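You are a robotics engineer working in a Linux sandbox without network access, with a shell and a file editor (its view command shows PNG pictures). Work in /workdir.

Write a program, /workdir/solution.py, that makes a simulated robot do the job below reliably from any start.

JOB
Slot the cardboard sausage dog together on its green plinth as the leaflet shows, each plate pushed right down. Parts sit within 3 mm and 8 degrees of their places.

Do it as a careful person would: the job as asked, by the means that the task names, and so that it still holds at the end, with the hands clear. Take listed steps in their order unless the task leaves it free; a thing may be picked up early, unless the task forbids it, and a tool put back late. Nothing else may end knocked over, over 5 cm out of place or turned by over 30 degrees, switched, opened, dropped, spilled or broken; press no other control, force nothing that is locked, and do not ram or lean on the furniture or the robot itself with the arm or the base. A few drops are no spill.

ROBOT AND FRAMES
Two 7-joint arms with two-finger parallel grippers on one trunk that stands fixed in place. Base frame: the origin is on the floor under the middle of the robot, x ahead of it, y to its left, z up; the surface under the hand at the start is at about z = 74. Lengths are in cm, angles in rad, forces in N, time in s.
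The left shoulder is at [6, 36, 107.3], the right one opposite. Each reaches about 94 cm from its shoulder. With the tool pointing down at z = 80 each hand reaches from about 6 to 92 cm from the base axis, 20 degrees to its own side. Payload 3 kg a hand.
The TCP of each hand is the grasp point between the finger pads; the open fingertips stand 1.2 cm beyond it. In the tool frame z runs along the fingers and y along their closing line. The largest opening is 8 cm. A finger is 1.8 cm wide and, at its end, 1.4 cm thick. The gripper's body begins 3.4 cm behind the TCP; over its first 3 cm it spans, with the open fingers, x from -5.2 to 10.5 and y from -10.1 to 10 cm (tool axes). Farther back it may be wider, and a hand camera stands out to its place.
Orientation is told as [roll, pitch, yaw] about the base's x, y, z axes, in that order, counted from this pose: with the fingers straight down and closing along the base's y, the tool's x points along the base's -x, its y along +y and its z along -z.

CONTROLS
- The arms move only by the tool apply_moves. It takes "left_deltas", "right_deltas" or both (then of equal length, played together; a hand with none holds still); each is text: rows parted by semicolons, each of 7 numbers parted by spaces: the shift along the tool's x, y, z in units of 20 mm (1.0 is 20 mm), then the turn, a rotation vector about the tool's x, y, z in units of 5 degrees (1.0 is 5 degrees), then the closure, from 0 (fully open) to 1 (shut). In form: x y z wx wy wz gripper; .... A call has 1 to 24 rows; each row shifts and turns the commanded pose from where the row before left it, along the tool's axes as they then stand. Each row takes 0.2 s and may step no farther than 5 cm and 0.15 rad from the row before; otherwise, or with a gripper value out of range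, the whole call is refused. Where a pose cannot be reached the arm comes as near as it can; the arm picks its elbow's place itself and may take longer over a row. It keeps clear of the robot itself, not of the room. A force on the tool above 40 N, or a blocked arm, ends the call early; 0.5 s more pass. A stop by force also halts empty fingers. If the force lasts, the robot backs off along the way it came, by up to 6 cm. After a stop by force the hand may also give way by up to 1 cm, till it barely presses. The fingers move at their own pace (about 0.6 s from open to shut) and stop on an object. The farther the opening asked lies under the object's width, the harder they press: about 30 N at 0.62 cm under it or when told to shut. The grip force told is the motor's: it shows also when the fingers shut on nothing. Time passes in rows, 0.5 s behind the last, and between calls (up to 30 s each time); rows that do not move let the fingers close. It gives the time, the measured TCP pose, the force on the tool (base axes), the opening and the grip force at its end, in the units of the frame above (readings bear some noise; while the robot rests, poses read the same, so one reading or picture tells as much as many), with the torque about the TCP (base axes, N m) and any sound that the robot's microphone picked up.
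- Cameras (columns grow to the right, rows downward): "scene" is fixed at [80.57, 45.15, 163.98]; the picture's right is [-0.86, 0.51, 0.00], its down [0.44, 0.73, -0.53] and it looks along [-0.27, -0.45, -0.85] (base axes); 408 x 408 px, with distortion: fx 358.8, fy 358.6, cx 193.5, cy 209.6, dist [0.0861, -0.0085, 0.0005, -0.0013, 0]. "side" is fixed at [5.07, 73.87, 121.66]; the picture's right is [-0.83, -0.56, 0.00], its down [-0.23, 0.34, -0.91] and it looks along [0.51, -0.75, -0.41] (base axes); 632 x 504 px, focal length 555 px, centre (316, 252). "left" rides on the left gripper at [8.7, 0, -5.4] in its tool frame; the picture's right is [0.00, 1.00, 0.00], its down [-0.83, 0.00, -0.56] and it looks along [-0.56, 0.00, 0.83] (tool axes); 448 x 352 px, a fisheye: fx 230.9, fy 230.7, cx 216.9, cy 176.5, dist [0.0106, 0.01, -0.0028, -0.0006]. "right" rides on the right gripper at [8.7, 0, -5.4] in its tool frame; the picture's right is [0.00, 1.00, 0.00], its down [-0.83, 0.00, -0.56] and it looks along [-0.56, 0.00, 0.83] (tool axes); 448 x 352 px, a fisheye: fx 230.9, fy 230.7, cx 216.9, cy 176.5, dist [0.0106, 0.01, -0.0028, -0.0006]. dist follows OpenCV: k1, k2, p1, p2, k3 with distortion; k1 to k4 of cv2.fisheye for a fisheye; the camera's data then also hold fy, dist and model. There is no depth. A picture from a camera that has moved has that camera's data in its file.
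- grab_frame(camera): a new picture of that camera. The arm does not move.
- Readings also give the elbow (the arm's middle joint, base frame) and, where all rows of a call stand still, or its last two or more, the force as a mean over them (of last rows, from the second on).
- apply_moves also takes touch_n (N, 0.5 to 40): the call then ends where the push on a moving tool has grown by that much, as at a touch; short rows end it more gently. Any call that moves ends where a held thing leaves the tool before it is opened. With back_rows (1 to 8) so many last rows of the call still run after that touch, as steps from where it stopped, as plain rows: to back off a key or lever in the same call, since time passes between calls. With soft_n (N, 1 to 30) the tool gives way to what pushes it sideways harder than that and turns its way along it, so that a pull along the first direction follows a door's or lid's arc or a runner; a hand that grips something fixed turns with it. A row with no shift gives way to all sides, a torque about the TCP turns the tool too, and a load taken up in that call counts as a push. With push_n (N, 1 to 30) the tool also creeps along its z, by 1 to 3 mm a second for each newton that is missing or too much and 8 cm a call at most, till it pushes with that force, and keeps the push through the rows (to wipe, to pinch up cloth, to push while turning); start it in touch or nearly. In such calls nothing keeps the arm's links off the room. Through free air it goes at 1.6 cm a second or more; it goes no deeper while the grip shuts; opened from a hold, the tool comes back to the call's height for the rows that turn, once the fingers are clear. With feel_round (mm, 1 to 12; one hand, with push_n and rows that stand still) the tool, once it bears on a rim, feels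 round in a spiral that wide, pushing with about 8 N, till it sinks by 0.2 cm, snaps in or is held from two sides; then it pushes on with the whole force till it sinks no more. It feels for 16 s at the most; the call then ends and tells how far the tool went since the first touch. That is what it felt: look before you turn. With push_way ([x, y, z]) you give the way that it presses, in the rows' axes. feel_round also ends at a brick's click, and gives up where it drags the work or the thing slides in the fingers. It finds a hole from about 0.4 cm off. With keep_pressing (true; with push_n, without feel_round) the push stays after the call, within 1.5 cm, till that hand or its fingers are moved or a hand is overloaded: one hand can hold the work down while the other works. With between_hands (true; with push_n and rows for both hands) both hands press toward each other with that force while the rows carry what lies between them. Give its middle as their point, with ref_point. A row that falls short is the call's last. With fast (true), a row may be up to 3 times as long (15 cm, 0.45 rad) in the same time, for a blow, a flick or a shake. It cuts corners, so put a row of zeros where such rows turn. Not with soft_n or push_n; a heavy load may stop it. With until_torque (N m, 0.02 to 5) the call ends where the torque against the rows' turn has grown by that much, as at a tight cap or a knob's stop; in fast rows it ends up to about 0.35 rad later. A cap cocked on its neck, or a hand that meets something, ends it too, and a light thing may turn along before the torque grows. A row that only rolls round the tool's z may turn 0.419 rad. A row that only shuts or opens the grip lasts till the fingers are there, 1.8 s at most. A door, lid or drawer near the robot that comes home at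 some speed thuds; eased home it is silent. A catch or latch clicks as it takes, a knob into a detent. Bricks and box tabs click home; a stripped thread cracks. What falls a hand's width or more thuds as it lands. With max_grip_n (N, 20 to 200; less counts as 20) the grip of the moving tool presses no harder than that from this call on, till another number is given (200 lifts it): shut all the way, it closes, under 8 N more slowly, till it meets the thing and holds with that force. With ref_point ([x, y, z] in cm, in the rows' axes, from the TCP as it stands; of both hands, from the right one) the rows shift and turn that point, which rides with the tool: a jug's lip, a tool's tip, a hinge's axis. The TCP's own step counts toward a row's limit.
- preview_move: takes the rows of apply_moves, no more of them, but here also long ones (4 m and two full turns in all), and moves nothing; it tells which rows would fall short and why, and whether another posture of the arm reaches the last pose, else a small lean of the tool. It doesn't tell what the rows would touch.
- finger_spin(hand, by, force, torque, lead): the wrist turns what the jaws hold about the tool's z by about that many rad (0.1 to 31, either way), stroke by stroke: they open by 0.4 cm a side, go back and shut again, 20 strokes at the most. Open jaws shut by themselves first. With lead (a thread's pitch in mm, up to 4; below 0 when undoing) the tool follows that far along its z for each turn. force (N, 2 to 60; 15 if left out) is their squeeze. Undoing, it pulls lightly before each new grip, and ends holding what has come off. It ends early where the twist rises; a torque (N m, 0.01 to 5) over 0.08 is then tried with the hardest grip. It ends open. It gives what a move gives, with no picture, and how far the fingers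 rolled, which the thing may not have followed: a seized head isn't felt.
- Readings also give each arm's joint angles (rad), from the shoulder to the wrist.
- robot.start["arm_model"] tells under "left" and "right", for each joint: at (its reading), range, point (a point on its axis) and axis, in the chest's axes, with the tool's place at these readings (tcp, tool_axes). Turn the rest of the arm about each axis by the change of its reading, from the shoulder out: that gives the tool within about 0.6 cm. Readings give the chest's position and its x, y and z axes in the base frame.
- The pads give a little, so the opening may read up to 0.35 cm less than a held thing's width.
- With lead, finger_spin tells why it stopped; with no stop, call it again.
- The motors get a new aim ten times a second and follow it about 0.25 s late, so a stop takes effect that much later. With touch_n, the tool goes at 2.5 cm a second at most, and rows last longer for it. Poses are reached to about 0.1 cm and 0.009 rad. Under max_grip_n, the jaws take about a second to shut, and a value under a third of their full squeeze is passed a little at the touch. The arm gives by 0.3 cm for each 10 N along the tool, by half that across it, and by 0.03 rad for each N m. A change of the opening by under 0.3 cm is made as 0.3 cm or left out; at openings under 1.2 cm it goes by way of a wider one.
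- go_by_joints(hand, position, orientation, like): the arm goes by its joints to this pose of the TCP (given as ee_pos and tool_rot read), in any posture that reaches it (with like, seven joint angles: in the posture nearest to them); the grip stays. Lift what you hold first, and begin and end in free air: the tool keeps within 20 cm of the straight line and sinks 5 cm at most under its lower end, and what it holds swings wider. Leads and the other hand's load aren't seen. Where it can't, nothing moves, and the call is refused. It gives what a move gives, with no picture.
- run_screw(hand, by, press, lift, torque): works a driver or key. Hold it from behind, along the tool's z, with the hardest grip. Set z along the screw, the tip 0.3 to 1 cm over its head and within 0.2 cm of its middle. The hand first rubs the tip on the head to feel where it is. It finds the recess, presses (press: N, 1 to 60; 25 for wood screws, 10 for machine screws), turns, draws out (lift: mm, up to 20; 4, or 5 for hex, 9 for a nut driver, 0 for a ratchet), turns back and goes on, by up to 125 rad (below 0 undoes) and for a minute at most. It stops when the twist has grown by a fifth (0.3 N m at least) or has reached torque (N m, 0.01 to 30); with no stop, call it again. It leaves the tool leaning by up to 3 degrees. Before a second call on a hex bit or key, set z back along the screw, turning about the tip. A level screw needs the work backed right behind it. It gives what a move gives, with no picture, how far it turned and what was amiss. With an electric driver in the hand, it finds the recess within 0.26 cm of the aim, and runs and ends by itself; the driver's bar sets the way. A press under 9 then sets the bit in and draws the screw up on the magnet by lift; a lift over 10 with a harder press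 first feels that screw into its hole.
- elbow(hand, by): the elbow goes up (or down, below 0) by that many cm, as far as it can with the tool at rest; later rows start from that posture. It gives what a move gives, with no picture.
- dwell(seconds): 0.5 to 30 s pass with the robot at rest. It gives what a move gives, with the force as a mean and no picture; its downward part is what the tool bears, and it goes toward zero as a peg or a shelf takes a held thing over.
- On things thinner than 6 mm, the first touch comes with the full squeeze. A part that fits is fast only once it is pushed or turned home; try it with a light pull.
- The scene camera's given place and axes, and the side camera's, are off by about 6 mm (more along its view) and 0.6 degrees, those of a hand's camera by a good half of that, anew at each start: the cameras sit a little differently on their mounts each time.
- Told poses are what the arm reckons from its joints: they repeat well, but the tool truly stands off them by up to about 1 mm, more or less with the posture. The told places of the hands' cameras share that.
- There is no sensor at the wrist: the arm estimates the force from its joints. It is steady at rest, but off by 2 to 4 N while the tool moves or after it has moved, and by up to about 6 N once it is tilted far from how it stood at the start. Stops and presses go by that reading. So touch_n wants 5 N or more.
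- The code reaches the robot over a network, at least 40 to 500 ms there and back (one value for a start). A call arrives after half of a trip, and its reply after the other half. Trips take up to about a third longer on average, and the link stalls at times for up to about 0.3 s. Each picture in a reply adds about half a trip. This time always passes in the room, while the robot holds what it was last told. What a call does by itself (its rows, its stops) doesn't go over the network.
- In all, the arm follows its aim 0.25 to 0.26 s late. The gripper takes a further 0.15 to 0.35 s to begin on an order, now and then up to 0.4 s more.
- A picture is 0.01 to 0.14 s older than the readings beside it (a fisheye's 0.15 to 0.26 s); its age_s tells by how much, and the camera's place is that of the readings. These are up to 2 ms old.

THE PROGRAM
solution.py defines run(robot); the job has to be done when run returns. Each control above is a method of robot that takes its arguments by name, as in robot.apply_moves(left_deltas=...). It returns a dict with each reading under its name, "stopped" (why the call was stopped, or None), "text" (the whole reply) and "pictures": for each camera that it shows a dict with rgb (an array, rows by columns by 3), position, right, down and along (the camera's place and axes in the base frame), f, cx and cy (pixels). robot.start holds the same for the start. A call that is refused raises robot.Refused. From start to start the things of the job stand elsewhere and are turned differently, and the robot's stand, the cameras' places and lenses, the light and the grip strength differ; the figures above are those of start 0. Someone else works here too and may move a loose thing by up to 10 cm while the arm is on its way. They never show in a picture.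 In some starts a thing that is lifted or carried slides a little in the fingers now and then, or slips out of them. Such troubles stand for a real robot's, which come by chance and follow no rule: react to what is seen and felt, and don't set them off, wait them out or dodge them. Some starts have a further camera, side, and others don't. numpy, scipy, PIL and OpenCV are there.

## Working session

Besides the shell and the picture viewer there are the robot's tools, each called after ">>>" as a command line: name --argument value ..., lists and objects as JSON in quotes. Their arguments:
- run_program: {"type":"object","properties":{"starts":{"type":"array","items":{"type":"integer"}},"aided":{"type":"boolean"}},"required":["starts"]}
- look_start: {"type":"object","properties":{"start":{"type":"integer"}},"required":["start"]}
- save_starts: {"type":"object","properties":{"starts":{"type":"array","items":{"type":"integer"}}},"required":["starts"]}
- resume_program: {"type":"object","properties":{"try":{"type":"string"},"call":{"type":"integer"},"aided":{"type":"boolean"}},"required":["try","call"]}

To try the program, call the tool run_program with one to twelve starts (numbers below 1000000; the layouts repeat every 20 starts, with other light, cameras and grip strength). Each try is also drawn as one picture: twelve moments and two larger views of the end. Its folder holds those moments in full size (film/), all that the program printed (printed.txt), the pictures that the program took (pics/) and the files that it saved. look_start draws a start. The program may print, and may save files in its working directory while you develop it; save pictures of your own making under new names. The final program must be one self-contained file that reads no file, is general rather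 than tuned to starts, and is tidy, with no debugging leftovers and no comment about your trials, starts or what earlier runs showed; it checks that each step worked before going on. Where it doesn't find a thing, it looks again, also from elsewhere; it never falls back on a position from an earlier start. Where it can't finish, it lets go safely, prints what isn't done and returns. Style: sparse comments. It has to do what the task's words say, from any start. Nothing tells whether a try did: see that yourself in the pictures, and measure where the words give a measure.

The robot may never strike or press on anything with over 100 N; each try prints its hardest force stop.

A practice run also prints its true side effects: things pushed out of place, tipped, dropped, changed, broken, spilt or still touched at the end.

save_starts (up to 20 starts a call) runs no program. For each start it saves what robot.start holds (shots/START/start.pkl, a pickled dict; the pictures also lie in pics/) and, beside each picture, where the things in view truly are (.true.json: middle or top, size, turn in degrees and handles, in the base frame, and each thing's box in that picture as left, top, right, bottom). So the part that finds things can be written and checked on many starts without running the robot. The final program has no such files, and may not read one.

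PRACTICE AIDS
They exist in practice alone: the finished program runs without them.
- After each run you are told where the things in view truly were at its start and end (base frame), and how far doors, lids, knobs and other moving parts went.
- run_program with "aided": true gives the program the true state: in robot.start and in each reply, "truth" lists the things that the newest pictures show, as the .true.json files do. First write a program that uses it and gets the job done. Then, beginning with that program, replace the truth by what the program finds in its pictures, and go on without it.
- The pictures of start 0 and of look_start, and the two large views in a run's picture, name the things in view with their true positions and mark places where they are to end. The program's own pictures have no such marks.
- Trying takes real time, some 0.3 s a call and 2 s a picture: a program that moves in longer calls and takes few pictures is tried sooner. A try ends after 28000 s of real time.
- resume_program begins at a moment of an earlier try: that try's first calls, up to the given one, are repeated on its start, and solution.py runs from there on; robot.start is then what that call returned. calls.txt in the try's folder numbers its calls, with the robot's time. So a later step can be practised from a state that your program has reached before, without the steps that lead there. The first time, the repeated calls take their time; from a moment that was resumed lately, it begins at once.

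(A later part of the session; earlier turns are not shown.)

```bash
cd /workdir; cat runs/044_start503/log.txt | cut -c1-200 | head -12; for s in 406 414; do echo == $s; grep -n "planted" runs/044_start$s/log.txt; grep -v "joints\|true-est\|sink\|press\|measure\|take \|final\|checkpoint" runs/044_start$s/log.txt | sed -n '/SETBACK/,$p' | cut -c1-200 | head -50; done
```

```text
[18 23s] cal 0.11 [ 0.12 -0.1  -0.63  0.   -0.   -0.  ] [63.61  6.94 75.97]
[19 26s]    joints left [ 0.02 -0.14 -0.15  2.54 -0.03  0.74 -0.92]
[19 26s] EXC Trouble('the plinth is not where it was seen') Traceback (most recent call last):
  File "solution.py", line 2125, in run
    J.survey()
    ~~~~~~~~^^
  File "solution.py", line 1183, in survey
    raise Trouble('the plinth is not where it was seen')
<run_path>.Trouble: the plinth is not where it was seen

[19 26s] checkpoint 0
== 406
8:[52 86s] planted? [-1.94 -2.72  0.2 ] 90
9:[52 86s] planted? [ 10.24 -18.92   1.7 ] 0
[241 434s] SETBACK no blue rib is to be had None
[251 453s]    likely 0.03
[251 453s]    cand 0.62 [56.71 -4.2  76.91] [-0.86  0.16 -0.49]
[251 453s]    cand 0.61 [57.61 -4.67 75.85] [0.16 0.05 0.99]
[251 453s]    cand 0.61 [56.55 -3.97 77.16] [-0.86  0.51 -0.04]
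[251 453s]    cand 0.6 [57.56 -4.52 75.53] [ 0.19  0.23 -0.95]
[251 453s]    cand 0.6 [56.74 -3.69 77.31] [-0.63  0.66 -0.41]
[251 453s]    cand 0.6 [56.83 -5.06 76.56] [-0.76 -0.46 -0.46]
[251 453s]    fits [0.44 0.49 0.38 0.42 0.45 0.52 0.35 0.41]
[251 453s]    fits [0.78 0.44 0.54 0.49 0.63 0.49 0.5  0.49]
[251 453s] found blue rib [57.64 -4.46 76.27] [-0.62  0.79 -0.05] [-0.03  0.04  1.  ]
[252 462s] unwind left [-2.02  0.47  1.88  2.51 -0.59  0.87 -0.5 ]
[253 467s] unwound [ 0.45 -0.18 -0.59  2.54 -0.14  0.76 -0.83] None [50.1  41.97 96.67]
[257 474s] rescue right blue rib 0.73 [57.62 -4.48 76.28] [-0.65  0.76 -0.01] [-0.02 -0.    1.  ]
[257 474s]    options 38 ways 7
[259 478s]   grip left blue rib edges [56.   -5.89 77.55] [ 0.52  0.45 -0.73] 3.86 6.6 [-4.33 -2.5   0.  ]
[265 491s]   down 0.07 None
[268 498s] SETBACK the fingers missed the blue rib [59.39 -6.52 76.31]
[269 501s] SETBACK the left arm was stopped: left hand out of reach, approached as far as the arm can: row 10 (row 10: the arm wo None
[271 502s] SETBACK the left arm was stopped: left hand out of reach, approached as far as the arm can: row 1 (row 1: the arm woul None
[273 504s] SETBACK the left arm was stopped: left hand out of reach, approached as far as the arm can: row 1 (row 1: the arm woul None
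[275 506s] SETBACK the left arm was stopped: left hand out of reach, approached as far as the arm can: row 1 (row 1: the arm woul None
[275 506s] EXC Enough('stuck') 
== 414
8:[53 86s] planted? [-0.03  2.98  0.14] 90
9:[53 86s] planted? [ 24.51 -11.66   1.64] 0
[264 454s] SETBACK no blue rib is to be had None
[275 475s]    likely 0.0
[275 475s]    cand 0.62 [71.41  6.06 76.65] [-0.75  0.08 -0.66]
[275 475s]    cand 0.62 [71.67  6.11 76.96] [-0.97  0.09 -0.24]
[275 475s]    fits [0.36 0.37 0.46 0.33 0.44 0.36 0.39 0.36]
[275 475s]    fits [0.31 0.4  0.4  0.45 0.42 0.51 0.4  0.37]
[285 496s]    likely 0.0
[285 496s]    cand 0.37 [68.41  5.96 76.72] [0.8  0.1  0.59]
[285 496s]    cand 0.34 [66.93  6.05 78.18] [-0.57 -0.17 -0.81]
[285 496s]    cand 0.34 [68.76  7.19 76.86] [-0.57  0.58 -0.58]
[285 496s]    fits [0. 0. 0. 0. 0. 0. 0. 0.]
[285 496s]    fits [0.   0.   0.   0.   0.   0.   0.12 0.  ]
[285 496s]    fits [0. 0. 0. 0. 0. 0. 0. 0.]
[294 518s]    resync left [ 0.08 -0.23 -0.06]
[295 518s]    likely 0.0
[295 518s]    cand 0.42 [71.99 10.62 79.3 ] [-0.06 -0.11  0.99]
[295 518s]    cand 0.42 [71.12 11.33 79.47] [ 0.02  0.87 -0.5 ]
[295 518s]    cand 0.42 [70.96  8.73 77.96] [ 0.05  0.04 -1.  ]
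[295 518s]    cand 0.42 [72.38 12.65 80.36] [ 0.2   0.79 -0.59]
[295 518s]    cand 0.42 [71.49  7.41 77.01] [-0.38 -0.79  0.48]
[295 518s]    cand 0.41 [71.54 13.28 80.91] [ 0.05 -0.18  0.98]
[295 518s]    fits [0.61 0.45 0.49 0.43 0.61 0.51 0.53 0.59]
[295 518s]    fits [0.6  0.49 0.5  0.63 0.41 0.42 0.54 0.59]
[295 518s]    fits [0.   0.53 0.64 0.63 0.47 0.   0.   0.  ]
[295 518s]    fits [0.36 0.29 0.4  0.45 0.46 0.42 0.47 0.36]
[295 518s]    fits [0.   0.65 0.66 0.64 0.   0.   0.   0.  ]
[295 518s]    fits [0.49 0.44 0.33 0.46 0.39 0.44 0.46 0.54]
[295 518s] found blue rib [70.49  7.67 77.04] [-0.37 -0.4  -0.84] [-0.17 -0.86  0.48]
[299 532s] rescue left blue rib 0.0 [70.49  7.67 77.04] [-0.37 -0.4  -0.84] [-0.17 -0.86  0.48]
[299 532s]    options 8 ways 0
[299 532s] SETBACK no blue rib is to be had None
[303 542s] rescue left blue rib 0.0 [70.49  7.67 77.04] [-0.37 -0.4  -0.84] [-0.17 -0.86  0.48]
[303 542s]    options 8 ways 0
[303 542s] SETBACK no blue rib is to be had None
[307 551s] rescue left blue rib 0.0 [70.49  7.67 77.04] [-0.37 -0.4  -0.84] [-0.17 -0.86  0.48]
[307 551s]    options 8 ways 0
[307 551s] SETBACK no blue rib is to be had None
[311 561s] rescue left blue rib 0.0 [70.49  7.67 77.04] [-0.37 -0.4  -0.84] [-0.17 -0.86  0.48]
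[311 561s]    options 8 ways 0
[311 561s] SETBACK no blue rib is to be had None
[315 571s] rescue left blue rib 0.0 [70.49  7.67 77.04] [-0.37 -0.4  -0.84] [-0.17 -0.86  0.48]
[315 571s]    options 8 ways 0
[315 571s] SETBACK no blue rib is to be had None
[315 571s] EXC Enough('stuck') 
```

```bash
cd /workdir; for s in 404 412; do echo == $s; grep -n "planted" runs/044_start$s/log.txt; grep -v "joints\|sink\|press\|measure\|take \|final\|checkpoint\|cand\|fits\|likely" runs/044_start$s/log.txt | sed -n '/SETBACK/,$p' | cut -c1-220 | head -70; done
```

```text
== 404
8:[54 88s] planted? [-20.93  -4.61   2.2 ] 0
9:[54 88s] planted? [1.78 2.41 0.2 ] 90
[166 301s] SETBACK no red rib is to be had None
[176 318s] found red rib [62.9   0.75 76.1 ] [-0.42 -0.91  0.01] [-0.01 -0.01 -1.  ]
[176 318s]   true-est red rib [ 0.1  -0.05  0.1 ] dyaw 0.0 tilt 90
[181 332s] rescue left red rib 0.87 [62.99  0.77 76.04] [-0.39 -0.92 -0.06] [ 0.03  0.05 -1.  ]
[181 332s]   true-est red rib [ 0.01 -0.07  0.16] dyaw -2.2 tilt 90
[181 332s]    options 0 ways 11
[181 332s] step aside -15.25 -0.67 [-3.  6.  0.] 75.0
[187 351s]   slid [ 3.1 -0.2  1.1] 0.38
[199 372s]    follow plinth [0.44 0.81] [ 0.18 -0.29 -0.03] [ 0.06  0.07 -0.58]
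[199 372s]   true-est body plate [ 0.08 -0.01  0.06] dyaw -0.1 tilt 0
[203 381s] rescue left red rib 0.93 [61.25  9.74 76.13] [ 0.71 -0.7   0.03] [ 0.02 -0.02 -1.  ]
[203 381s]   true-est red rib [ 0.15 -0.04  0.07] dyaw 0.8 tilt 90
[203 381s]    options 11 ways 17
[204 381s]   grip left red rib edges [62.62 11.12 77.39] [-0.37 -0.37 -0.85] 0.79 7.61 [2.6 1.5 0. ]
[212 396s]   down -0.11 None
[215 403s] SETBACK the fingers missed the red rib [58.98 11.99 76.05]
[226 425s]    follow plinth [0.81 0.78] [0.   0.02 0.01] [-0.02  0.07 -0.  ]
[226 425s]    follow holder [0.96 0.93] [ 0.03 -0.14 -0.01] [ 0.   -0.02 -0.45]
[226 425s]    present? red rib 0.23
[226 425s] found red rib [59.76  8.56 76.26] [ 0.31 -0.95 -0.02] [-0.06  0.   -1.  ]
[226 425s]   true-est red rib [ 0.04 -0.06 -0.06] dyaw -0.1 tilt 90
[231 441s] rescue left red rib 0.87 [59.73  8.54 76.2 ] [ 0.31 -0.95 -0.  ] [-0.  0. -1.]
[231 441s]   true-est red rib [ 0.07 -0.04 -0.  ] dyaw -0.1 tilt 90
[231 441s]    options 2 ways 12
[232 441s] nudge left red rib [59.73  8.54 76.2 ] [-0.78 -2.9   0.  ] [61.82 14.43 77.53] [-0.56 -0.56 -0.61] 0.79
[248 487s]    follow plinth [0.83 0.8 ] [ 0.06 -0.1  -0.01] [-0.07  0.17 -0.15]
[248 487s]    follow holder [0.96 0.93] [ 0.03 -0.    0.  ] [0.   0.04 0.11]
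[248 487s] found red rib [59.68  8.32 76.24] [ 0.31 -0.95 -0.03] [-0.03  0.02 -1.  ]
[248 487s]   true-est red rib [ 0.12 -0.02 -0.04] dyaw -0.3 tilt 90
[252 501s] rescue left red rib 0.91 [59.68  8.31 76.12] [ 0.29 -0.96  0.  ] [-0.01 -0.01 -1.  ]
[252 501s]   true-est red rib [ 0.12 -0.01  0.08] dyaw 1.0 tilt 90
[252 501s]    options 2 ways 11
[253 501s] nudge left red rib [59.68  8.31 76.12] [0.39 1.45 0.  ] [57.59  2.41 77.53] [ 0.56  0.56 -0.61] 3.93
[258 523s]   nudged False 0 [ 0.04  0.   -0.05] None [ 0.4 -0.9  5.8]
[269 544s]    follow plinth [0.83 0.8 ] [ 0.02  0.01 -0.02] [-0.    0.12  0.01]
[269 544s]    follow holder [0.96 0.93] [-0.11  0.02  0.02] [-0.    0.01  0.08]
[269 544s] found red rib [59.89  8.59 76.15] [ 0.3  -0.95 -0.  ] [-0.  0. -1.]
[269 544s]   true-est red rib [0.11 0.01 0.05] dyaw -0.7 tilt 90
[274 559s] rescue left red rib 0.87 [59.89  8.57 76.17] [ 0.29 -0.96 -0.01] [-0.01  0.   -1.  ]
[274 559s]   true-est red rib [0.11 0.03 0.03] dyaw 0.0 tilt 90
[274 559s]    options 3 ways 12
[275 559s] nudge left red rib [59.89  8.57 76.17] [1.06 1.06 0.  ] [55.48  4.16 77.53] [ 0.56  0.56 -0.61] 3.93
[280 582s]   nudged False 0 [-0.01  0.02 -0.14] None [ 1.8 -2.   4.7]
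[291 603s]    follow plinth [0.83 0.8 ] [ 0.01  0.11 -0.  ] [-0.02  0.08  0.15]
[291 603s]    follow holder [0.96 0.93] [ 0.06 -0.04 -0.  ] [ 0.   -0.01 -0.14]
[291 603s] found red rib [59.98  8.7  76.19] [ 0.3  -0.95 -0.01] [ 0.    0.01 -1.  ]
[291 603s]   true-est red rib [ 0.12 -0.    0.01] dyaw 0.4 tilt 90
[292 614s]    resync left [ 0.06 -0.09 -0.26]
[295 617s] rescue left red rib 0.85 [60.04  8.67 76.1 ] [ 0.28 -0.96  0.01] [-0.   -0.01 -1.  ]
[295 617s]   true-est red rib [0.06 0.03 0.1 ] dyaw 1.5 tilt 90
[295 617s]    options 2 ways 12
[296 617s]   grip left red rib edges [61.61 10.34 77.35] [-0.55 -0.58 -0.61] 0.81 7.88 [1.5 2.6 0. ]
[304 633s]   down -0.2 None
[307 641s] SETBACK the fingers missed the red rib [59.13 11.74 76.08]
[318 664s]    follow plinth [0.82 0.79] [-0.    0.02  0.01] [-0.02  0.13  0.04]
[318 664s]    follow holder [0.96 0.93] [0.04 0.01 0.01] [ 0.   -0.01  0.  ]
[318 664s]    present? red rib 0.17
[318 664s] found red rib [58.65  7.37 76.19] [-0.23 -0.97 -0.03] [ 0.01  0.03 -1.  ]
[318 664s]   true-est red rib [ 0.05 -0.07  0.01] dyaw 0.4 tilt 90
[322 679s] rescue left red rib 0.8 [58.64  7.37 76.19] [-0.27 -0.96 -0.02] [-0.    0.02 -1.  ]
[322 679s]   true-est red rib [ 0.06 -0.07  0.01] dyaw 2.7 tilt 90
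[322 679s]    options 2 ways 8
[323 679s]   grip left red rib edges [57.21  4.74 77.4 ] [ 0.41  0.68 -0.61] 4.18 7.24 [-2.5  -4.33  0.  ]
[325 688s]    resync left [-0.19 -0.22 -0.26]
[327 691s]   down -0.02 None
[330 698s] SETBACK the fingers missed the red rib [59.51 10.45 76.25]
[331 700s] SETBACK the left arm was stopped: left hand out of reach, approached as far as the arm can: row 9 (row 9: the arm woul None
[333 702s] SETBACK the left arm was stopped: left hand out of reach, approached as far as the arm can: row 1 (row 1: the arm woul None
[333 702s] EXC Enough('stuck') 
== 412
8:[52 80s] planted? [-25.53   4.     2.3 ] 0
9:[52 80s] planted? [0.81 0.77 0.3 ] 90
[172 286s] SETBACK no red rib is to be had None
[182 303s] found red rib [65.85  7.63 76.32] [ 0.19 -0.98 -0.02] [ 0.04 -0.01  1.  ]
[182 303s]   true-est red rib [ 0.05 -0.13 -0.12] dyaw 0.2 tilt 90
[187 316s] rescue left red rib 0.91 [65.8   7.53 76.56] [ 0.23 -0.97 -0.05] [-0.15 -0.09  0.99]
[187 316s]   true-est red rib [ 0.1  -0.03 -0.36] dyaw -1.9 tilt 90
[187 316s]    options 0 ways 12
[187 316s] step aside -19.75 -0.95 [-3.  9.  0.] 45.0
[192 332s]   slid [ 1.3 -2.3  2.9] 0.38
[204 352s]    follow plinth [0.14 0.67] [ 0.24 -0.78 -0.02] [-0.04  0.    1.05]
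[204 352s]   true-est body plate [ 0.1  -0.02  0.01] dyaw -0.3 tilt 0
[208 359s] rescue left red rib 0.87 [63.01 16.59 76.26] [ 0.84 -0.55 -0.02] [0.03 0.02 1.  ]
[208 359s]   true-est red rib [ 0.09 -0.09 -0.06] dyaw -1.8 tilt 90
[208 359s]    options 6 ways 13
[209 359s]   grip left red rib edges [64.19 18.39 77.48] [-0.37 -0.57 -0.73] 0.99 7.61 [4.33 2.5  0.  ]
[216 375s]   down -0.04 None
[219 381s] SETBACK the fingers missed the red rib [60.33 18.35 76.31]
[230 403s]    follow plinth [0.83 0.8 ] [-0.02  0.06 -0.04] [-0.05  0.16  0.19]
[230 403s]    follow holder [0.95 0.92] [0.   0.01 0.04] [-0.    0.01  0.07]
[230 403s]    present? red rib 0.11
[230 403s] found red rib [62.86 14.94 76.22] [ 0.69 -0.72  0.  ] [-0. -0.  1.]
[230 403s]   true-est red rib [ 0.04 -0.04 -0.02] dyaw -0.7 tilt 90
[235 418s] rescue left red rib 0.89 [62.85 14.91 76.22] [ 0.67 -0.74  0.01] [-0.01  0.01  1.  ]
[235 418s]   true-est red rib [ 0.05 -0.01 -0.02] dyaw 0.8 tilt 90
[235 418s]    options 4 ways 10
[236 418s]   grip left red rib edges [61.5  13.05 77.46] [ 0.43  0.67 -0.61] 4.14 7.81 [-2.5  -4.33  0.  ]
[244 434s]   down 0.15 None
[247 440s] SETBACK the fingers missed the red rib [60.7  17.28 76.19]
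[258 460s]    follow plinth [0.8  0.77] [ 0.   -0.02 -0.03] [-0.06  0.24 -0.03]
[258 460s]    follow holder [0.95 0.92] [ 0.01 -0.01  0.03] [ 0.    0.02 -0.06]
[258 460s]    present? red rib 0.09
[258 460s] found red rib [63.19 16.71 76.26] [ 0.61 -0.79  0.02] [ 0.01 -0.02 -1.  ]
[258 460s]   true-est red rib [ 0.01 -0.11 -0.06] dyaw -0.7 tilt 90
[263 475s] rescue left red rib 0.89 [63.24 16.7  76.16] [ 0.58 -0.81  0.  ] [ 0.01  0.   -1.  ]
[263 475s]   true-est red rib [-0.04 -0.1   0.04] dyaw 1.2 tilt 90
[263 475s]    options 1 ways 12
[265 475s] nudge left red rib [63.24 16.7  76.16] [-1.5 -2.6  0. ] [66.34 22.07 77.58] [-0.4  -0.69 -0.61] 1.05
[270 498s]   nudged False 0 [0.09 0.04 0.07] None [1.1 2.2 4.5]
[281 521s]    follow plinth [0.86 0.83] [ 0.    0.02 -0.03] [-0.07  0.19  0.06]
[281 521s]    follow holder [0.97 0.94] [-0.04 -0.    0.03] [0.   0.03 0.14]
[281 521s] found red rib [62.52 15.45 76.24] [ 0.62 -0.78 -0.03] [-0.01  0.03 -1.  ]
[281 521s]   true-est red rib [ 0.08 -0.05 -0.04] dyaw -0.5 tilt 90
[285 534s] rescue left red rib 0.9 [62.56 15.44 76.13] [ 0.59 -0.81  0.01] [ 0.   -0.01 -1.  ]
[285 534s]   true-est red rib [ 0.04 -0.04  0.07] dyaw 1.7 tilt 90
[285 534s]    options 0 ways 10
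[286 534s] nudge left red rib [62.56 15.44 76.13] [-0.75 -1.3   0.  ] [65.66 20.8  77.58] [-0.4  -0.69 -0.61] 1.05
[291 558s]   nudged False 0 [-0.02 -0.18 -0.1 ] None [0.4 1.3 0.2]
[301 580s]    resync left [-0.09 -0.22 -0.16]
[302 580s]    follow plinth [0.87 0.84] [ 0.   -0.03 -0.01] [-0.07  0.19 -0.03]
[302 580s]    follow holder [0.97 0.93] [ 0.01 -0.01  0.04] [ 0.    0.02 -0.07]
[302 580s] found red rib [62.41 15.15 76.27] [ 0.62 -0.78 -0.01] [ 0.01  0.02 -1.  ]
[302 580s]   true-est red rib [ 0.09 -0.05 -0.07] dyaw -0.5 tilt 90
[306 594s] rescue left red rib 0.9 [62.42 15.13 76.21] [ 0.6 -0.8  0. ] [ 0. -0. -1.]
[306 594s]   true-est red rib [ 0.08 -0.03 -0.01] dyaw 1.1 tilt 90
[306 594s]    options 0 ways 10
[307 594s] nudge left red rib [62.42 15.13 76.21] [1.5 2.6 0. ] [59.33  9.78 77.58] [ 0.4   0.69 -0.61] 4.19
[312 616s]   nudged False 0 [-0.34 -0.63  0.15] stopped in row 9 (left hand): the force on the tool changed by as much as was asked; the commanded pose now lies on the row's line, as far along as the tool got [2.  0.7 2.
[323 636s]    follow plinth [0.81 0.78] [-0.03  0.02 -0.03] [-0.04  0.17 -0.09]
[323 636s]    follow holder [0.97 0.94] [-0.01 -0.02  0.02] [0.   0.01 0.06]
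[323 636s]    follow rack [0.74 0.7 ] [ 0.15  0.03 -0.  ] [ 0.01  0.04 -0.09]
[323 636s] found red rib [62.73 15.8  76.23] [ 0.65 -0.76 -0.01] [-0.04 -0.02 -1.  ]
[323 636s]   true-est red rib [ 0.07 -0.1  -0.03] dyaw 0.1 tilt 90
[328 651s] rescue left red rib 0.88 [62.74 15.78 76.27] [ 0.62 -0.78 -0.01] [-0.01  0.01 -1.  ]
[328 651s]   true-est red rib [ 0.06 -0.08 -0.07] dyaw 2.3 tilt 90
[328 651s]    options 0 ways 11
[329 651s] nudge left red rib [62.74 15.78 76.27] [-0.  -1.5  0. ] [63.24 21.99 77.58] [-0.4  -0.69 -0.61] 1.05
[334 674s]   nudged False 0 [ 0.07 -0.08  0.04] None [-0.9  2.   2.1]
[344 696s]    resync left [-0.06 -0.24  0.  ]
[345 696s]    follow plinth [0.78 0.75] [ 0.03 -0.    0.  ] [-0.06  0.05 -0.01]
[345 696s]    follow holder [0.9  0.87] [-0.01  0.01  0.04] [ 0.    0.   -0.07]
[345 696s] found red rib [62.77 15.43 76.26] [ 0.66 -0.75 -0.02] [-0.04 -0.01 -1.  ]
```

```bash
cd /workdir; ls; ls dev; wc -l src/*.py; cat dev/mk.sh dev/clean.sh
```

```text
dev
pics
runs
shots
solution.py
src
start0
v.png
v2.png
base0.py
bench.py
cal0.py
cal1.py
cam.py
ck.py
clean.sh
clean_041.py
col.py
cover.py
cover2.py
cover3.py
ed.py
ev.sh
f1.py
f2.py
fallback_027.py
g1.py
geo0.py
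harness.py
lg.sh
lib.py
mk.sh
mkr.sh
mount0.pkl
o1.py
o2.py
off.py
pic.py
plan.py
pp.py
res.sh
resn.sh
src_018
src_020
src_026
src_040
src_041
sum.sh
t_a.py
t_b.py
t_c.py
t_d.py
t_e.py
t_f.py
t_full.py
t_g.py
t_lean.py
t_plinth.py
t_survey.py
tr.py
vis0.py
  302 src/a_shapes.py
  200 src/b_vision.py
  217 src/c_find.py
  158 src/d_arm.py
 1119 src/e_job.py
 1996 total
#!/bin/bash
cd /workdir; cat src/*.py > dev/lib.py; cat src/*.py "$@" > solution.py; python3 -c "import solution"
#!/bin/bash
cd /workdir; cat src/*.py | grep -v '# DBG' > solution.py; python3 -c "import solution"; python3 -m pyflakes solution.py 2>/dev/null; awk 'length>120{print FILENAME": "FNR" long"}' solution.py; grep -n "note(\|truth\|checkpoint" solution.py; wc -l solution.py
```

```bash
cd /workdir; cat src/e_job.py | head -520
```

```text
# ---------------------------------------------------------------- grips and seats

LEANS = (0, -0.22, 0.35, 0.55, 0.75, 0.92)
TWISTS = (0, 0.35, -0.35, 0.7, -0.7)
ASIDES = (0, 0.6, -0.6, 1.3, -1.3, 2.0, -2.0, 2.6, -2.6)
FLIP = pose(turn=(0, np.pi, 0))
TAIL = pose((14, 3.4 + TIP, 0), (np.pi / 2, 0, 0))
# how a plate is held: the fingers' offset from its middle, and how far they reach down over it
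HOLDS = {LEG: (0, 3.0), BODY: (-1.2, 2.8), RED: (0, 2.15), YELLOW: (0, 1.85), BLUE: (0, 1.65), COLLAR: (1.4, 2.6),
         HEAD: (0, 2.2), MUZZLE: (1.35, 2.0), NOSE: (1.35, 1.4), EAR: (0, 1.7)}


def grip_of(shape, hold=None):
    """The tool's pose in the frame of the plate that it holds."""
    offset, depth = hold or HOLDS[shape]
    top = 4.2 if shape is BODY else shape.height
    grip = pose((offset, top - depth + TIP, 0), (np.pi / 2, 0, 0))
    return FLIP @ grip if shape is BODY else grip


def top_of(part, aside=0.0):
    """The tool's pose with its fingertips on a standing plate."""
    return levelled(part.T) @ pose((0, part.shape.height + TIP, aside), (np.pi / 2, 0, 0))


def on_tips(p, yaw, lean):
    """The tool's pose with its fingertips down at a point, leaning so that the camera rises."""
    return raised(tool_down(p, yaw), 0.9 * abs(np.sin(lean))) @ pose(turn=(0, lean, 0)) @ pose(-TIP * UP)


def run_in(tool):
    """The poses, upright and then leaning, from which a hand comes in along its fingers."""
    start = tool @ pose(-(8 + 20 * (1 + tool[2, 2])) * UP)
    return tool_down(start[:3, 3] + 3 * UP, heading(tool)), start


def grips_on(part, angles=np.arange(24) * np.pi / 12, asides=ASIDES, leans=LEANS):
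    """Ways to take a plate however it lies: (merit, kind, tool pose, opening).

    The kinds: by its 'faces', by its 'sides' so that the other hand can take it over, or by any other 'edges'.
    """
    shape, slope = part.shape, np.arccos(min(part.normal[2], 1))
    middle = carry(part.T, (-1.2, 2.1, 0)) if shape is BODY else part.centre
    frames = []
    if slope < 0.9:
        way = -part.laid()[:3, 0] if shape is BODY else part.laid()[:3, 1]
        lean = pose(middle, turn_onto(UP, part.normal) * (slope > 0.1))
        frames += [('edges' if a else 'sides', lean @ flat(0 * UP, np.arctan2(way[1], way[0]) + a), 0) for a in angles]
    for yaw in np.arctan2(part.normal[1], part.normal[0]) + np.array((0, np.pi)):
        if slope > 0.2:
            frames.append(('edges', flat(middle, yaw), 0))
        if slope > 0.75:
            frames += [('faces', flat(middle, yaw + np.pi / 2), twist) for twist in TWISTS]
    points = carry(part.T, np.vstack([shape.face + z * UP for z in (-THICK / 2, THICK / 2)]))
    for (kind, frame, twist), aside, depth in product(frames, asides, (2.2, 1.3)):
        frame = frame @ flat((aside - 9.6 * (shape is BODY and kind == 'sides'), 0, 0), twist)
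        kind = 'edges' if kind == 'sides' and abs(aside) > 0.7 else kind
        P = carry(inv(frame), points)
        halves = [P[abs(P[:, 0] - x) < 0.45] for x in (-0.45, 0.45)]
        if not all(map(len, halves)):
            continue
        Q = np.vstack(halves)
        tip, skew = Q[:, 2].max() - depth, 0
        if kind != 'faces':
            tip = max(Q[:, 2].min(), -0.9, Q[:, 2].max() - 4.2)
            skew = max(abs(end(halves[0][:, 1]) - end(halves[1][:, 1])) for end in (np.min, np.max))
            if depth < 2 or skew > 0.55 or np.ptp(P[abs(P[:, 0]) < 1.6, 1]) > 7.6:
                continue
        y = Q[Q[:, 2] >= tip, 1]
        for margin, lean in product((1.6, 0.9), leans):
            if np.ptp(y) + margin <= 8:
                tool = frame @ on_tips((0, (y.min() + y.max()) / 2, tip), 0, lean)
                how = 'edges' if lean and kind == 'sides' else kind
                flaws = (how == 'edges') + 2 * skew + 2 * abs(twist) + 4 * (1 + tool[2, 2])
                yield 0.15 * (depth + margin - abs(aside)) - flaws, how, tool, np.ptp(y) + margin


class Seat:
    """A plate's place on its host, and the heights above it at which the plate meets something on the way down.

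    It is caught at stops[0] if it is off along its width, at stops[1] if it is off through its thickness and at
    stops[2] if both. At release the fingers have to let go; they then press on it, aside from its middle.
    """

    def __init__(self, shape, host, place, stops, release=0.0, aside=0.0):
        self.shape, self.host, self.place = shape, host, place
        self.stops, self.release, self.aside = stops, release, aside
        self.free = max(min(stops) - 0.5, release + 0.2)

    def way_in(self, height):
        """The plate's poses on the way down from a height, relative to its place."""
        return pose((0, height, 0)), pose((0, self.release or -0.3, 0))

    def offsets(self, height):
        """What to try when the plate is caught at a height; nothing if it should not have met anything there."""
        near = [abs(height - stop) < 0.35 for stop in self.stops]
        ways = [way for way, hit in zip(((1, 0, 0), (0, 0, 1)), near) if hit or near[2]]
        return [step * np.array(way) for size in (0.12, 0.24) for way in ways for step in (size, -size)]


class Socket(Seat):
    """A leg's slot in the plinth. It has no lead-in, so the leg goes in corner first and is then set straight."""

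    def __init__(self, x):
        super().__init__(LEG, PLINTH, upright((x, 0, -1.0), -np.pi / 2), (1.0, 1.0, 1.6))
        self.free = 0.35

    def way_in(self, height):
        corner = ((-0.4, 1.3, 0.2), (-0.4, 0.55, 0.2), (0.03, 0.55, 0.2), (0.12, 0.55, 0), (0.08, -0.3, 0))
        return [pose((x, y, 0)) @ about((2.8, 0, 0), -tilt * UP) for x, y, tilt in corner]

    def offsets(self, height):
        return [np.array((0, 0, z)) for z in (0.12, -0.12, 0.24, -0.24) if height < 1.9]


def crossing(shape, host, slot, release, aside=0.0):
    x, end, mouth = host.slots[slot]
    depth = shape.slots[0][1]
    return Seat(shape, host, pose((x, end - depth, 0), (0, -np.pi / 2, 0)),
                (depth, mouth - end, depth + mouth - end), release, aside)


SEATS = [
    Socket(-9.6),
    Socket(9.6),
    Seat(BODY, PLINTH, upright((0, 0, 2.8), 0), (2.0, 3.0, 5.0)),
    *(crossing(shape, BODY, 6 + k, 1.65 if k < 2 else 1.25)
      for k, shape in enumerate((RED, YELLOW, RED, YELLOW, BLUE, YELLOW, BLUE))),
    crossing(COLLAR, BODY, 3, 0.4, -1.1),
    crossing(HEAD, BODY, 2, 1.85),
    crossing(MUZZLE, BODY, 1, 0.4, 1.0),
    crossing(NOSE, BODY, 0, 0.35),
    crossing(EAR, HEAD, 1, 1.15),
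    crossing(EAR, HEAD, 2, 1.15),
]
ATTEMPTS = 10
SPINE, LAST_RIB, OVERHANGING = SEATS[2], SEATS[9], SEATS[10:]


# ---------------------------------------------------------------- the job

class Job:
    def __init__(self, robot):
        self.arms = self.left, self.right = Arm(robot, 'left'), Arm(robot, 'right')
        self.floor = 74.3
        self.plinth = self.holder = self.mat = self.dog_place = None
        self.waiting, self.dog = [], {}
        self.racks, self.tried = [], []
        self.steadied = self.room_made = False
        self.misses = 0

    @property
    def plates(self):
        return [*self.waiting, *self.dog.values()]

    @property
    def boards(self):
        return [p for p in (self.plinth, self.holder, *self.racks) if p]

    @property
    def middle(self):
        return self.mat[1, 3]

    @property
    def missing(self):
        known = [p.shape for p in (*self.plates, self.left.load, self.right.load) if p]
        return {shape: n - known.count(shape) for shape, n in KIT.items() if n > known.count(shape)}

    def other(self, arm):
        return self.right if arm is self.left else self.left

    def host(self, seat):
        return next((p for p in (self.plinth, self.holder, *self.dog.values()) if p and p.shape is seat.host), None)

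    def target(self, seat):
        return self.host(seat).T @ seat.place

    def obstacles(self, *but):
        """Points on the plates, the boards and the leaflet behind them."""
        leaflet = [carry(self.mat, grid([18.5 + 0.55 * z], np.arange(-23, 22), z)) for z in range(24)]
        return np.vstack([*leaflet, *(p.skin for p in (*self.plates, *self.boards) if p not in but)])

    def surroundings(self, part):
        """The obstacles and the table round a plate."""
        points, span = self.obstacles(part), np.arange(-13, 13.1, 1.3)
        near = points[np.linalg.norm((points - part.centre)[:, :2], axis=1) < (34 if part.shape is BODY else 24)]
        return np.vstack([near, grid(part.centre[0] + span, part.centre[1] + span, self.floor)])

    def ground(self, P):
        """The height of the mat, or of a board on it, under each point."""
        z = np.full(len(P), self.floor)
        for board in self.boards:
            z[board.carries(P)] = board.p[2]
        return z

    def on_mat(self, p):
        x, y, _ = carry(inv(self.mat), p)
        return -14 < x < 15 and abs(y) < 36

    # ------------------------------------------------------------ getting about

    def height_between(self, arm, a, b):
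        """The tool height at which the hand and its load, should that slide, pass over all between two places."""
        if not self.plates:
            return self.floor + 15
        P = np.vstack([p.hull for p in self.plates])
        way = (b - a)[:2]
        along = np.clip((P - a)[:, :2] @ way / (way @ way + 1e-9), 0, 1)
        distance = np.linalg.norm((P - a)[:, :2] - np.outer(along, way), axis=1)
        zones = [(12.5, -2.0), (max(arm.opening, 8 - 8 * arm.closure) / 2 + 3.5, TIP + 1.5)]
        if arm.load:
            Q = carry(arm.load.held, arm.load.shape.hull)
            zones.append((np.hypot(Q[:, 0], Q[:, 1]).max() + 1.5, Q[:, 2].max() + 3.2))
        return max(P[distance < radius, 2].max(initial=self.floor + 1.8) + above for radius, above in zones)

    def travel(self, arm, goal, **options):
        here, there = arm.aim[:3, 3], goal[:3, 3]
        z = self.height_between(arm, here, there)
        corners = [raised(T, z - T[2, 3]) for T in (arm.aim, goal) if T[2, 3] < z - 0.05]
        if here[2] > z and there[2] < z - 0.05:
            corners = corners[-1:]
        arm.go(*corners, goal, **options)

    def view_from(self, arm, goal):
        if self.plates:
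            goal = raised(goal, max(self.height_between(arm, goal[:3, 3], goal[:3, 3]) - goal[2, 3], 0))
        self.travel(arm, goal, rest=1)
        return arm.look()

    def unsteady(self):
        if self.steadied:
            self.steadied = False
            T = self.right.aim
            self.right.go(raised(T, 2), tool_down(T[:3, 3] + 4 * UP, heading(T)), stride=1)

    def park(self, arm):
        if arm is self.right:
            self.unsteady()
        spot = tool_down((50, arm.sign * 38 + 4, self.floor + 22), -arm.sign * 0.8)
        if np.linalg.norm(arm.p - spot[:3, 3]) > 1:
            self.travel(arm, spot)
            if not arm.load:
                arm.unwind()

    def side_of(self, p):
        """The arm on whose side of the table a place lies, or None for the middle."""
        y = p[1] - self.middle
        return None if abs(y) < 15 else self.left if y > 0 else self.right

    def nearest(self, p):
        return min(self.arms, key=lambda arm: arm.stretch(tool_down(p, 0)))

    def make_way(self, arm, p=None):
        """Clears the other hand away; the steadying hand stays for work at a place that is far enough from it."""
        if arm is self.right:
            self.unsteady()
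        if not self.steadied or p is None or self.side_of(p) is not self.left:
            self.park(self.other(arm))

    # ------------------------------------------------------------ looking round

    def overview(self, arm):
        """Views of one rack and of the holder."""
        x, y, top = self.plinth.p
        spots = ((x - 10, y + 29 * arm.sign), (x - 24, y + 29 * arm.sign), (44, y + 8 * arm.sign))
        return [self.view_from(arm, tool_down((px, py, top + 17), 0)) for px, py in spots]

    def views_round(self, arm, p):
        """Views of a place from several sides."""
        self.make_way(arm)
        if not arm.load:
            arm.go(raised(arm.aim, max(self.floor + 14 - arm.p[2], 0)))
            arm.closure = 1
        spots = [tool_down((p[0] + dx, p[1], self.floor + 16), yaw * arm.sign)
                 for dx, yaw in ((-2, -1.5), (-7, -0.3), (-2, 1.2), (0, -2.7))]
        return [self.view_from(arm, arm.within_reach(T)) for T in spots]

    def locate(self, shape):
        """Finds the plinth or the holder, from farther and farther around."""
        for x, y, z in ((46, 28, 27.5), (56, 20, 27.5), (50, 16, 34)):
            views = [self.view_from(arm, tool_down((x, arm.sign * y + 4, self.floor + z), 0)) for arm in self.arms]
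            board = find_board(views, shape, self.floor + shape.size[2], self.plates)
            if board:
                return board
        raise Trouble(f'the {shape.name} was not found')

    def survey(self):
        self.plinth = self.locate(PLINTH)
        views, tops = [], []
        for arm in self.arms:
            views += self.overview(arm)
            shots = views[-1:]
            x, y, top = self.plinth.p
            for yaw, z in ((-1.57, 17), (-0.8, 14), (0.8, 14)):
                shots.append(self.view_from(arm, arm.within_reach(tool_down((x, y, top + z), yaw * arm.sign), 65)))
            arm.closure = 1
            shots.append(self.view_from(arm, tool_down((x - 6, y, top + 7), 0)))
            arm.closure = 0.75
            seen = calibrate(shots, self.plinth)
            note('cal', seen, arm.camera.mount, self.plinth.p)  # DBG
            tops.append(self.plinth.p[2])
            self.park(arm)
            if seen < 0.5:
                raise Trouble('the plinth is not where it was seen')
        self.floor = np.mean(tops) - PLINTH.size[2]
        self.take_stock(views)
        note(len(self.waiting), 'parts', [s.name for s in self.missing])  # DBG
        self.place_racks()

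    def place_racks(self):
        """Tells from the plates in them where the racks stand, and the mat between them."""
        poses = [p.T for p in self.waiting if p.shape is not BODY]
        racks = [[T for T in poses if arm.sign * (T[1, 3] - self.plinth.p[1]) > 0] for arm in self.arms]
        if not all(racks):
            raise Trouble('the plates were not found')
        frame = flat((0, 0, self.floor), np.mean([yaw_of(T) for T in poses]) + np.pi / 2)
        for places in racks:
            P = carry(inv(frame), [T[:3, 3] for T in places])
            self.racks.append(Part(RACK, frame @ pose((*(P.min(0) + P.max(0))[:2] / 2, RACK.size[2]))))
        self.mat = shifted(frame, (self.racks[0].p + self.racks[1].p) * (0.5, 0.5, 0))

    def take_stock(self, views):
        """Adds the plates that are still unaccounted for and that the views show standing in grooves."""
        missing = self.missing
        survey = Survey(views, self.floor + LEVELS, {s.colour for s in missing})
        for shape, count in missing.items():
            if shape is MUZZLE:  # it has nearly the colour of the rack
                places = vacant_places([p for p in self.waiting if p.shape is not BODY])
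            else:
                yaws = np.radians(np.arange(-102, -77, 2 if shape is BODY else 6))
                places = coloured_places(survey, shape, yaws, count + 5)
            foot = self.floor + (0.6 if shape is BODY else 0.4)
            found = confirm(views, shape, places, foot, count, self.plates)
            self.waiting += found
            if found and shape is BODY:
                self.holder = Part(HOLDER, flat((*found[0].p[:2], self.floor + HOLDER.size[2]), yaw_of(found[0].T)))

    def measure(self, view, seat, load):
        """Refines the pose of a seat's host in a view from above it; tells whether it is there."""
        host, others = self.host(seat), [*self.plates, load]
        copy = Part(host.shape, host.T)
        others = [p for p in others if p and p is not host]
        if isinstance(host.shape, Board):
            copy.T = flat((*host.p[:2], self.floor + host.shape.size[2]), yaw_of(host.T))
            seen = fit([view], [copy], (0.3, 0.3, 0.04, 0.001, 0.001, 0.03), others)
        elif host.shape is BODY:
            copy.T = upright((*host.p[:2], self.floor + 4.2), yaw_of(host.T))
            seen = fit([view], [copy], (0.3, 0.04, 0.3, 0.004, 0.03, 0.002), others)
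        else:
            seen = fit([view], [copy], (0.03, 0.02, 0.03, 0.01, 0.06, 0.015), others, frame=host.T @ pose((0, 2.2, 0)))
        note('  measure', host.shape.name, round(seen, 2), (inv(host.T) @ copy.T)[:3, 3], turn_of(inv(host.T) @ copy.T) * 57.3)  # DBG
        if seen > 0.35:
            self.relocate(host, copy.T)
        return seen > 0.35

    def riders(self, board):
        """The plates that stand in a board and move with it."""
        standing = [p for p in self.waiting if not p.stray and board.carries(p.p)]
        return [*self.dog.values(), *standing] if board is self.plinth else standing

    def relocate(self, thing, T):
        change, base = T @ inv(thing.T), self.plinth if thing.shape is BODY else thing
        for part in [base, *self.riders(base)] if base in self.boards else [thing]:
            part.T = change @ part.T

    def follow(self, views, board):
        """Follows a board, and the plates in it, to where it is now."""
        group = [board, *self.riders(board)[:3]]
        others = [p for p in self.plates if p not in group]

        def aligned(T):
            return flat((*T[:2, 3], board.p[2]), yaw_of(board.T) + wrap(2 * (yaw_of(T) - yaw_of(board.T))) / 2)

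        def fitted(T, reaches):
            copies = [Part(p.shape, T @ inv(board.T) @ p.T, p.sunk) for p in group]
            seen = fit(views, copies, (0.6, 0.6, 0.01, 0.001, 0.001, 0.05), others, reaches)
            return seen - 0.01 * len(reaches), copies[0].T

        options = [fitted(board.T, (3, 2, 1.5)), fitted(board.T, (14, 10, 6, 3, 2, 1.5))]
        if max(seen for seen, _ in options) < 0.55:
            found = find_board(views, board.shape, board.p[2], ())
            if found and np.linalg.norm(found.p - board.p) < 15:
                options.append(fitted(aligned(found.T), (5, 3, 2, 1.5)))
        seen, T = max(options, key=lambda option: option[0])
        note('   follow', board.shape.name, np.array([o[0] for o in options]), (inv(board.T) @ T)[:3, 3], turn_of(inv(board.T) @ T) * 57.3)  # DBG
        if seen > 0.35:
            self.relocate(board, aligned(T))
        elif board not in self.racks:
            self.relocate(board, aligned(self.locate(board.shape).T))

    def absent(self, views, part):
        """Whether the views should show a thing where it is believed to be, and do not."""
        copy, others = Part(part.shape, part.T, part.sunk), [p for p in self.plates if p is not part]
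        if shown(views, part, others) < 60:
            return False
        seen = fit(views, [copy], (0.2, 0.2, 0.2, 0.02, 0.02, 0.02), others, (4, 2, 1.5))
        note('   present?', part.shape.name, seen) if seen < 0.55 else 0  # DBG
        return seen < 0.35

    def review(self, views, place):
        """Forgets the plates that have gone, and finds the missing ones that the views show."""
        self.waiting = [p for p in self.waiting if not self.absent(views, p)]
        for seat in SEATS[2::-1]:
            if seat in self.dog and len(self.dog) <= 3 and self.absent(views, self.dog[seat]):
                del self.dog[seat]
        if sum(self.missing.values()) > 2:
            self.take_stock(views)
        if MUZZLE in self.missing:
            places = places_along(self.racks, place)
            self.waiting += confirm(views, MUZZLE, places, self.floor + 0.4, 1, self.plates, 0.7)
        for shape, count in self.missing.items():
            for _ in range(count):
                seats = [s for s in SEATS if s.shape is shape and s not in self.dog and self.host(s)]
                part = find_stray(views, shape, self.mat, self.plates, [self.target(s) for s in seats[:1]])
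                if not part:
                    break
                note('found', shape.name, part.centre, part.T[:3, 1], part.T[:3, 2])  # DBG
                truth(None, part)  # DBG
                seat = next((s for s in seats if self.sits(part, s)), None)
                if seat:
                    part.T, self.dog[seat] = self.target(seat), part
                else:
                    self.waiting.append(part)

    def look_again(self, place):
        """Looks at a place where something went wrong, and all over if that leaves a plate missing."""
        if place is not None:
            views = self.views_round(self.nearest(place), place)
            for board in self.boards:
                if shown(views, board, self.plates) > 60:
                    self.follow(views, board)
            self.review(views, place)
        for arm, (ahead, out) in product(self.arms, ((0, 8), (-14, 10), (0, 28), (-14, 28))):
            if self.missing:
                spot = self.plinth.p + (ahead, arm.sign * out, 0)
                self.review(self.views_round(arm, spot), spot)

    def sits(self, part, seat):
        error = inv(self.target(seat)) @ part.T
        if part.shape is not BODY and error[0, 0] < 0:
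            error = error @ FLIP
        shifts = carry(error, part.shape.hull) - part.shape.hull
        return np.linalg.norm(shifts, axis=1).max() < 0.6 and abs(shifts[:, 1].mean()) < 0.3

    def check(self, views, seat):
        """Tells whether the views show a plate in its seat."""
        part = self.dog[seat]
        copy, others = Part(part.shape, self.target(seat)), [p for p in self.plates if p is not part]
        seen = fit(views, [copy], (0.15, 0.3, 0.15, 0.03, 0.05, 0.03), others, (4, 2, 1.5), copy.T @ pose((0, 3, 0)))
        error = inv(self.target(seat)) @ copy.T  # DBG
        note('  check', part.shape.name, seen, carry(error, (0, 3, 0)) - (0, 3, 0), turn_of(error) * 57.3)  # DBG
        return seen > 0.45 and self.sits(copy, seat)

    def views_of(self, arm, tool):
        """Two views, one from either side, of what lies under a tool pose."""
        ahead = max(heading(tool) + np.pi / 2, heading(tool) - np.pi / 2, key=lambda a: np.cos(a + 0.4 * arm.sign))
        p = carry(flat((*tool[:2, 3], self.floor + 11.7), ahead), (-3, 0, 0))
        return [self.view_from(arm, arm.within_reach(tool_down(p, ahead + arm.sign * yaw))) for yaw in (0.6, -0.6)]

    # ------------------------------------------------------------ handling

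    def draw_out(self, arm, part, *way):
        """Lifts a plate; rocking it keeps it from wedging in a groove and lifting the rack."""
        self.waiting.remove(part)
        arm.load, part.sunk = part, 0
        arm.go(*way, stride=0.6)
        start, swing = arm.aim, 0.005 if part.shape is BODY else 0.018
        arm.go(*(raised(turned(start, swing * (-1) ** k), 0.18 * k) for k in range(7) for _ in range(3)),
               raised(start, 1.5), raised(start, 2.2), raised(start, 3))

    def take(self, arm, part):
        """Takes a plate that stands upright."""
        shape = part.shape
        self.make_way(arm, part.p)
        grip = grip_of(shape)
        if shape is not BODY and np.cos(heading(part.T @ grip) + 0.9 * arm.sign) < 0:
            part.T = part.T @ FLIP
        arm.closure = 0.75
        views = self.views_of(arm, part.T @ grip)
        before = part.T  # DBG
        seen = fit(views, [part], (0.3, 0.1, 0.3, 0.015, 0.04, 0.003), self.plates, frame=part.T @ pose((0, 0.5, 0)))
        note('take', arm.side, shape.name, round(seen, 2), (inv(before) @ part.T)[:3, 3], turn_of(inv(before) @ part.T) * 57.3)  # DBG
        truth(arm, part)  # DBG
        if seen < 0.55:
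            self.waiting.remove(part)
            raise Trouble(f'the {shape.name} is not where it stood', part.p)
        goal = levelled(part.T) @ grip
        arm.go(raised(goal, arm.aim[2, 3] - goal[2, 3]))
        arm.go(raised(goal, 3), goal, stride=1.5)
        arm.settle(goal)
        arm.shut_on(part, 0.25, 0.6, max_grip_n=200)
        part.held = inv(grip)
        part.held[[0, 2], 3] = (inv(arm.T) @ levelled(part.T))[[0, 2], 3]
        self.draw_out(arm, part)

    def sink(self, arm, seat, target, start):
        """Lowers the held plate from a height above its seat; gives the height at which it ends."""
        held = arm.load.held
        first, *rest = (target @ T @ inv(held) for T in seat.way_in(start))
        if arm.move(first, stride=0.5, touch_n=8):
            arm.settle(first, held[:3, 3])
            gap(arm, self.host(seat), seat)  # DBG
            arm.move(*rest, stride=0.4, touch_n=7)
        note('    sink', round((arm.T @ held - target)[2, 3], 2), 'of', seat.release, seat.stops, arm.force)  # DBG
        return (arm.T @ held - target)[2, 3]

    def insert(self, arm, seat):
        """Lowers the held plate into its seat; where it is caught, it is lifted a little and tried beside that."""
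        part, entry = arm.load, seat.stops[2]
        if seat in OVERHANGING:
            self.steady()
        self.travel(arm, raised(self.target(seat) @ inv(part.held), entry + 3), rest=1)
        if not self.measure(arm.look(), seat, part):
            raise Trouble(f'the {seat.host.name} is not where it stood', self.target(seat)[:3, 3])
        target = levelled(self.target(seat))
        height = self.sink(arm, seat, target, entry + 0.3)
        tries = seat.offsets(height)
        while height > seat.free and tries:
```

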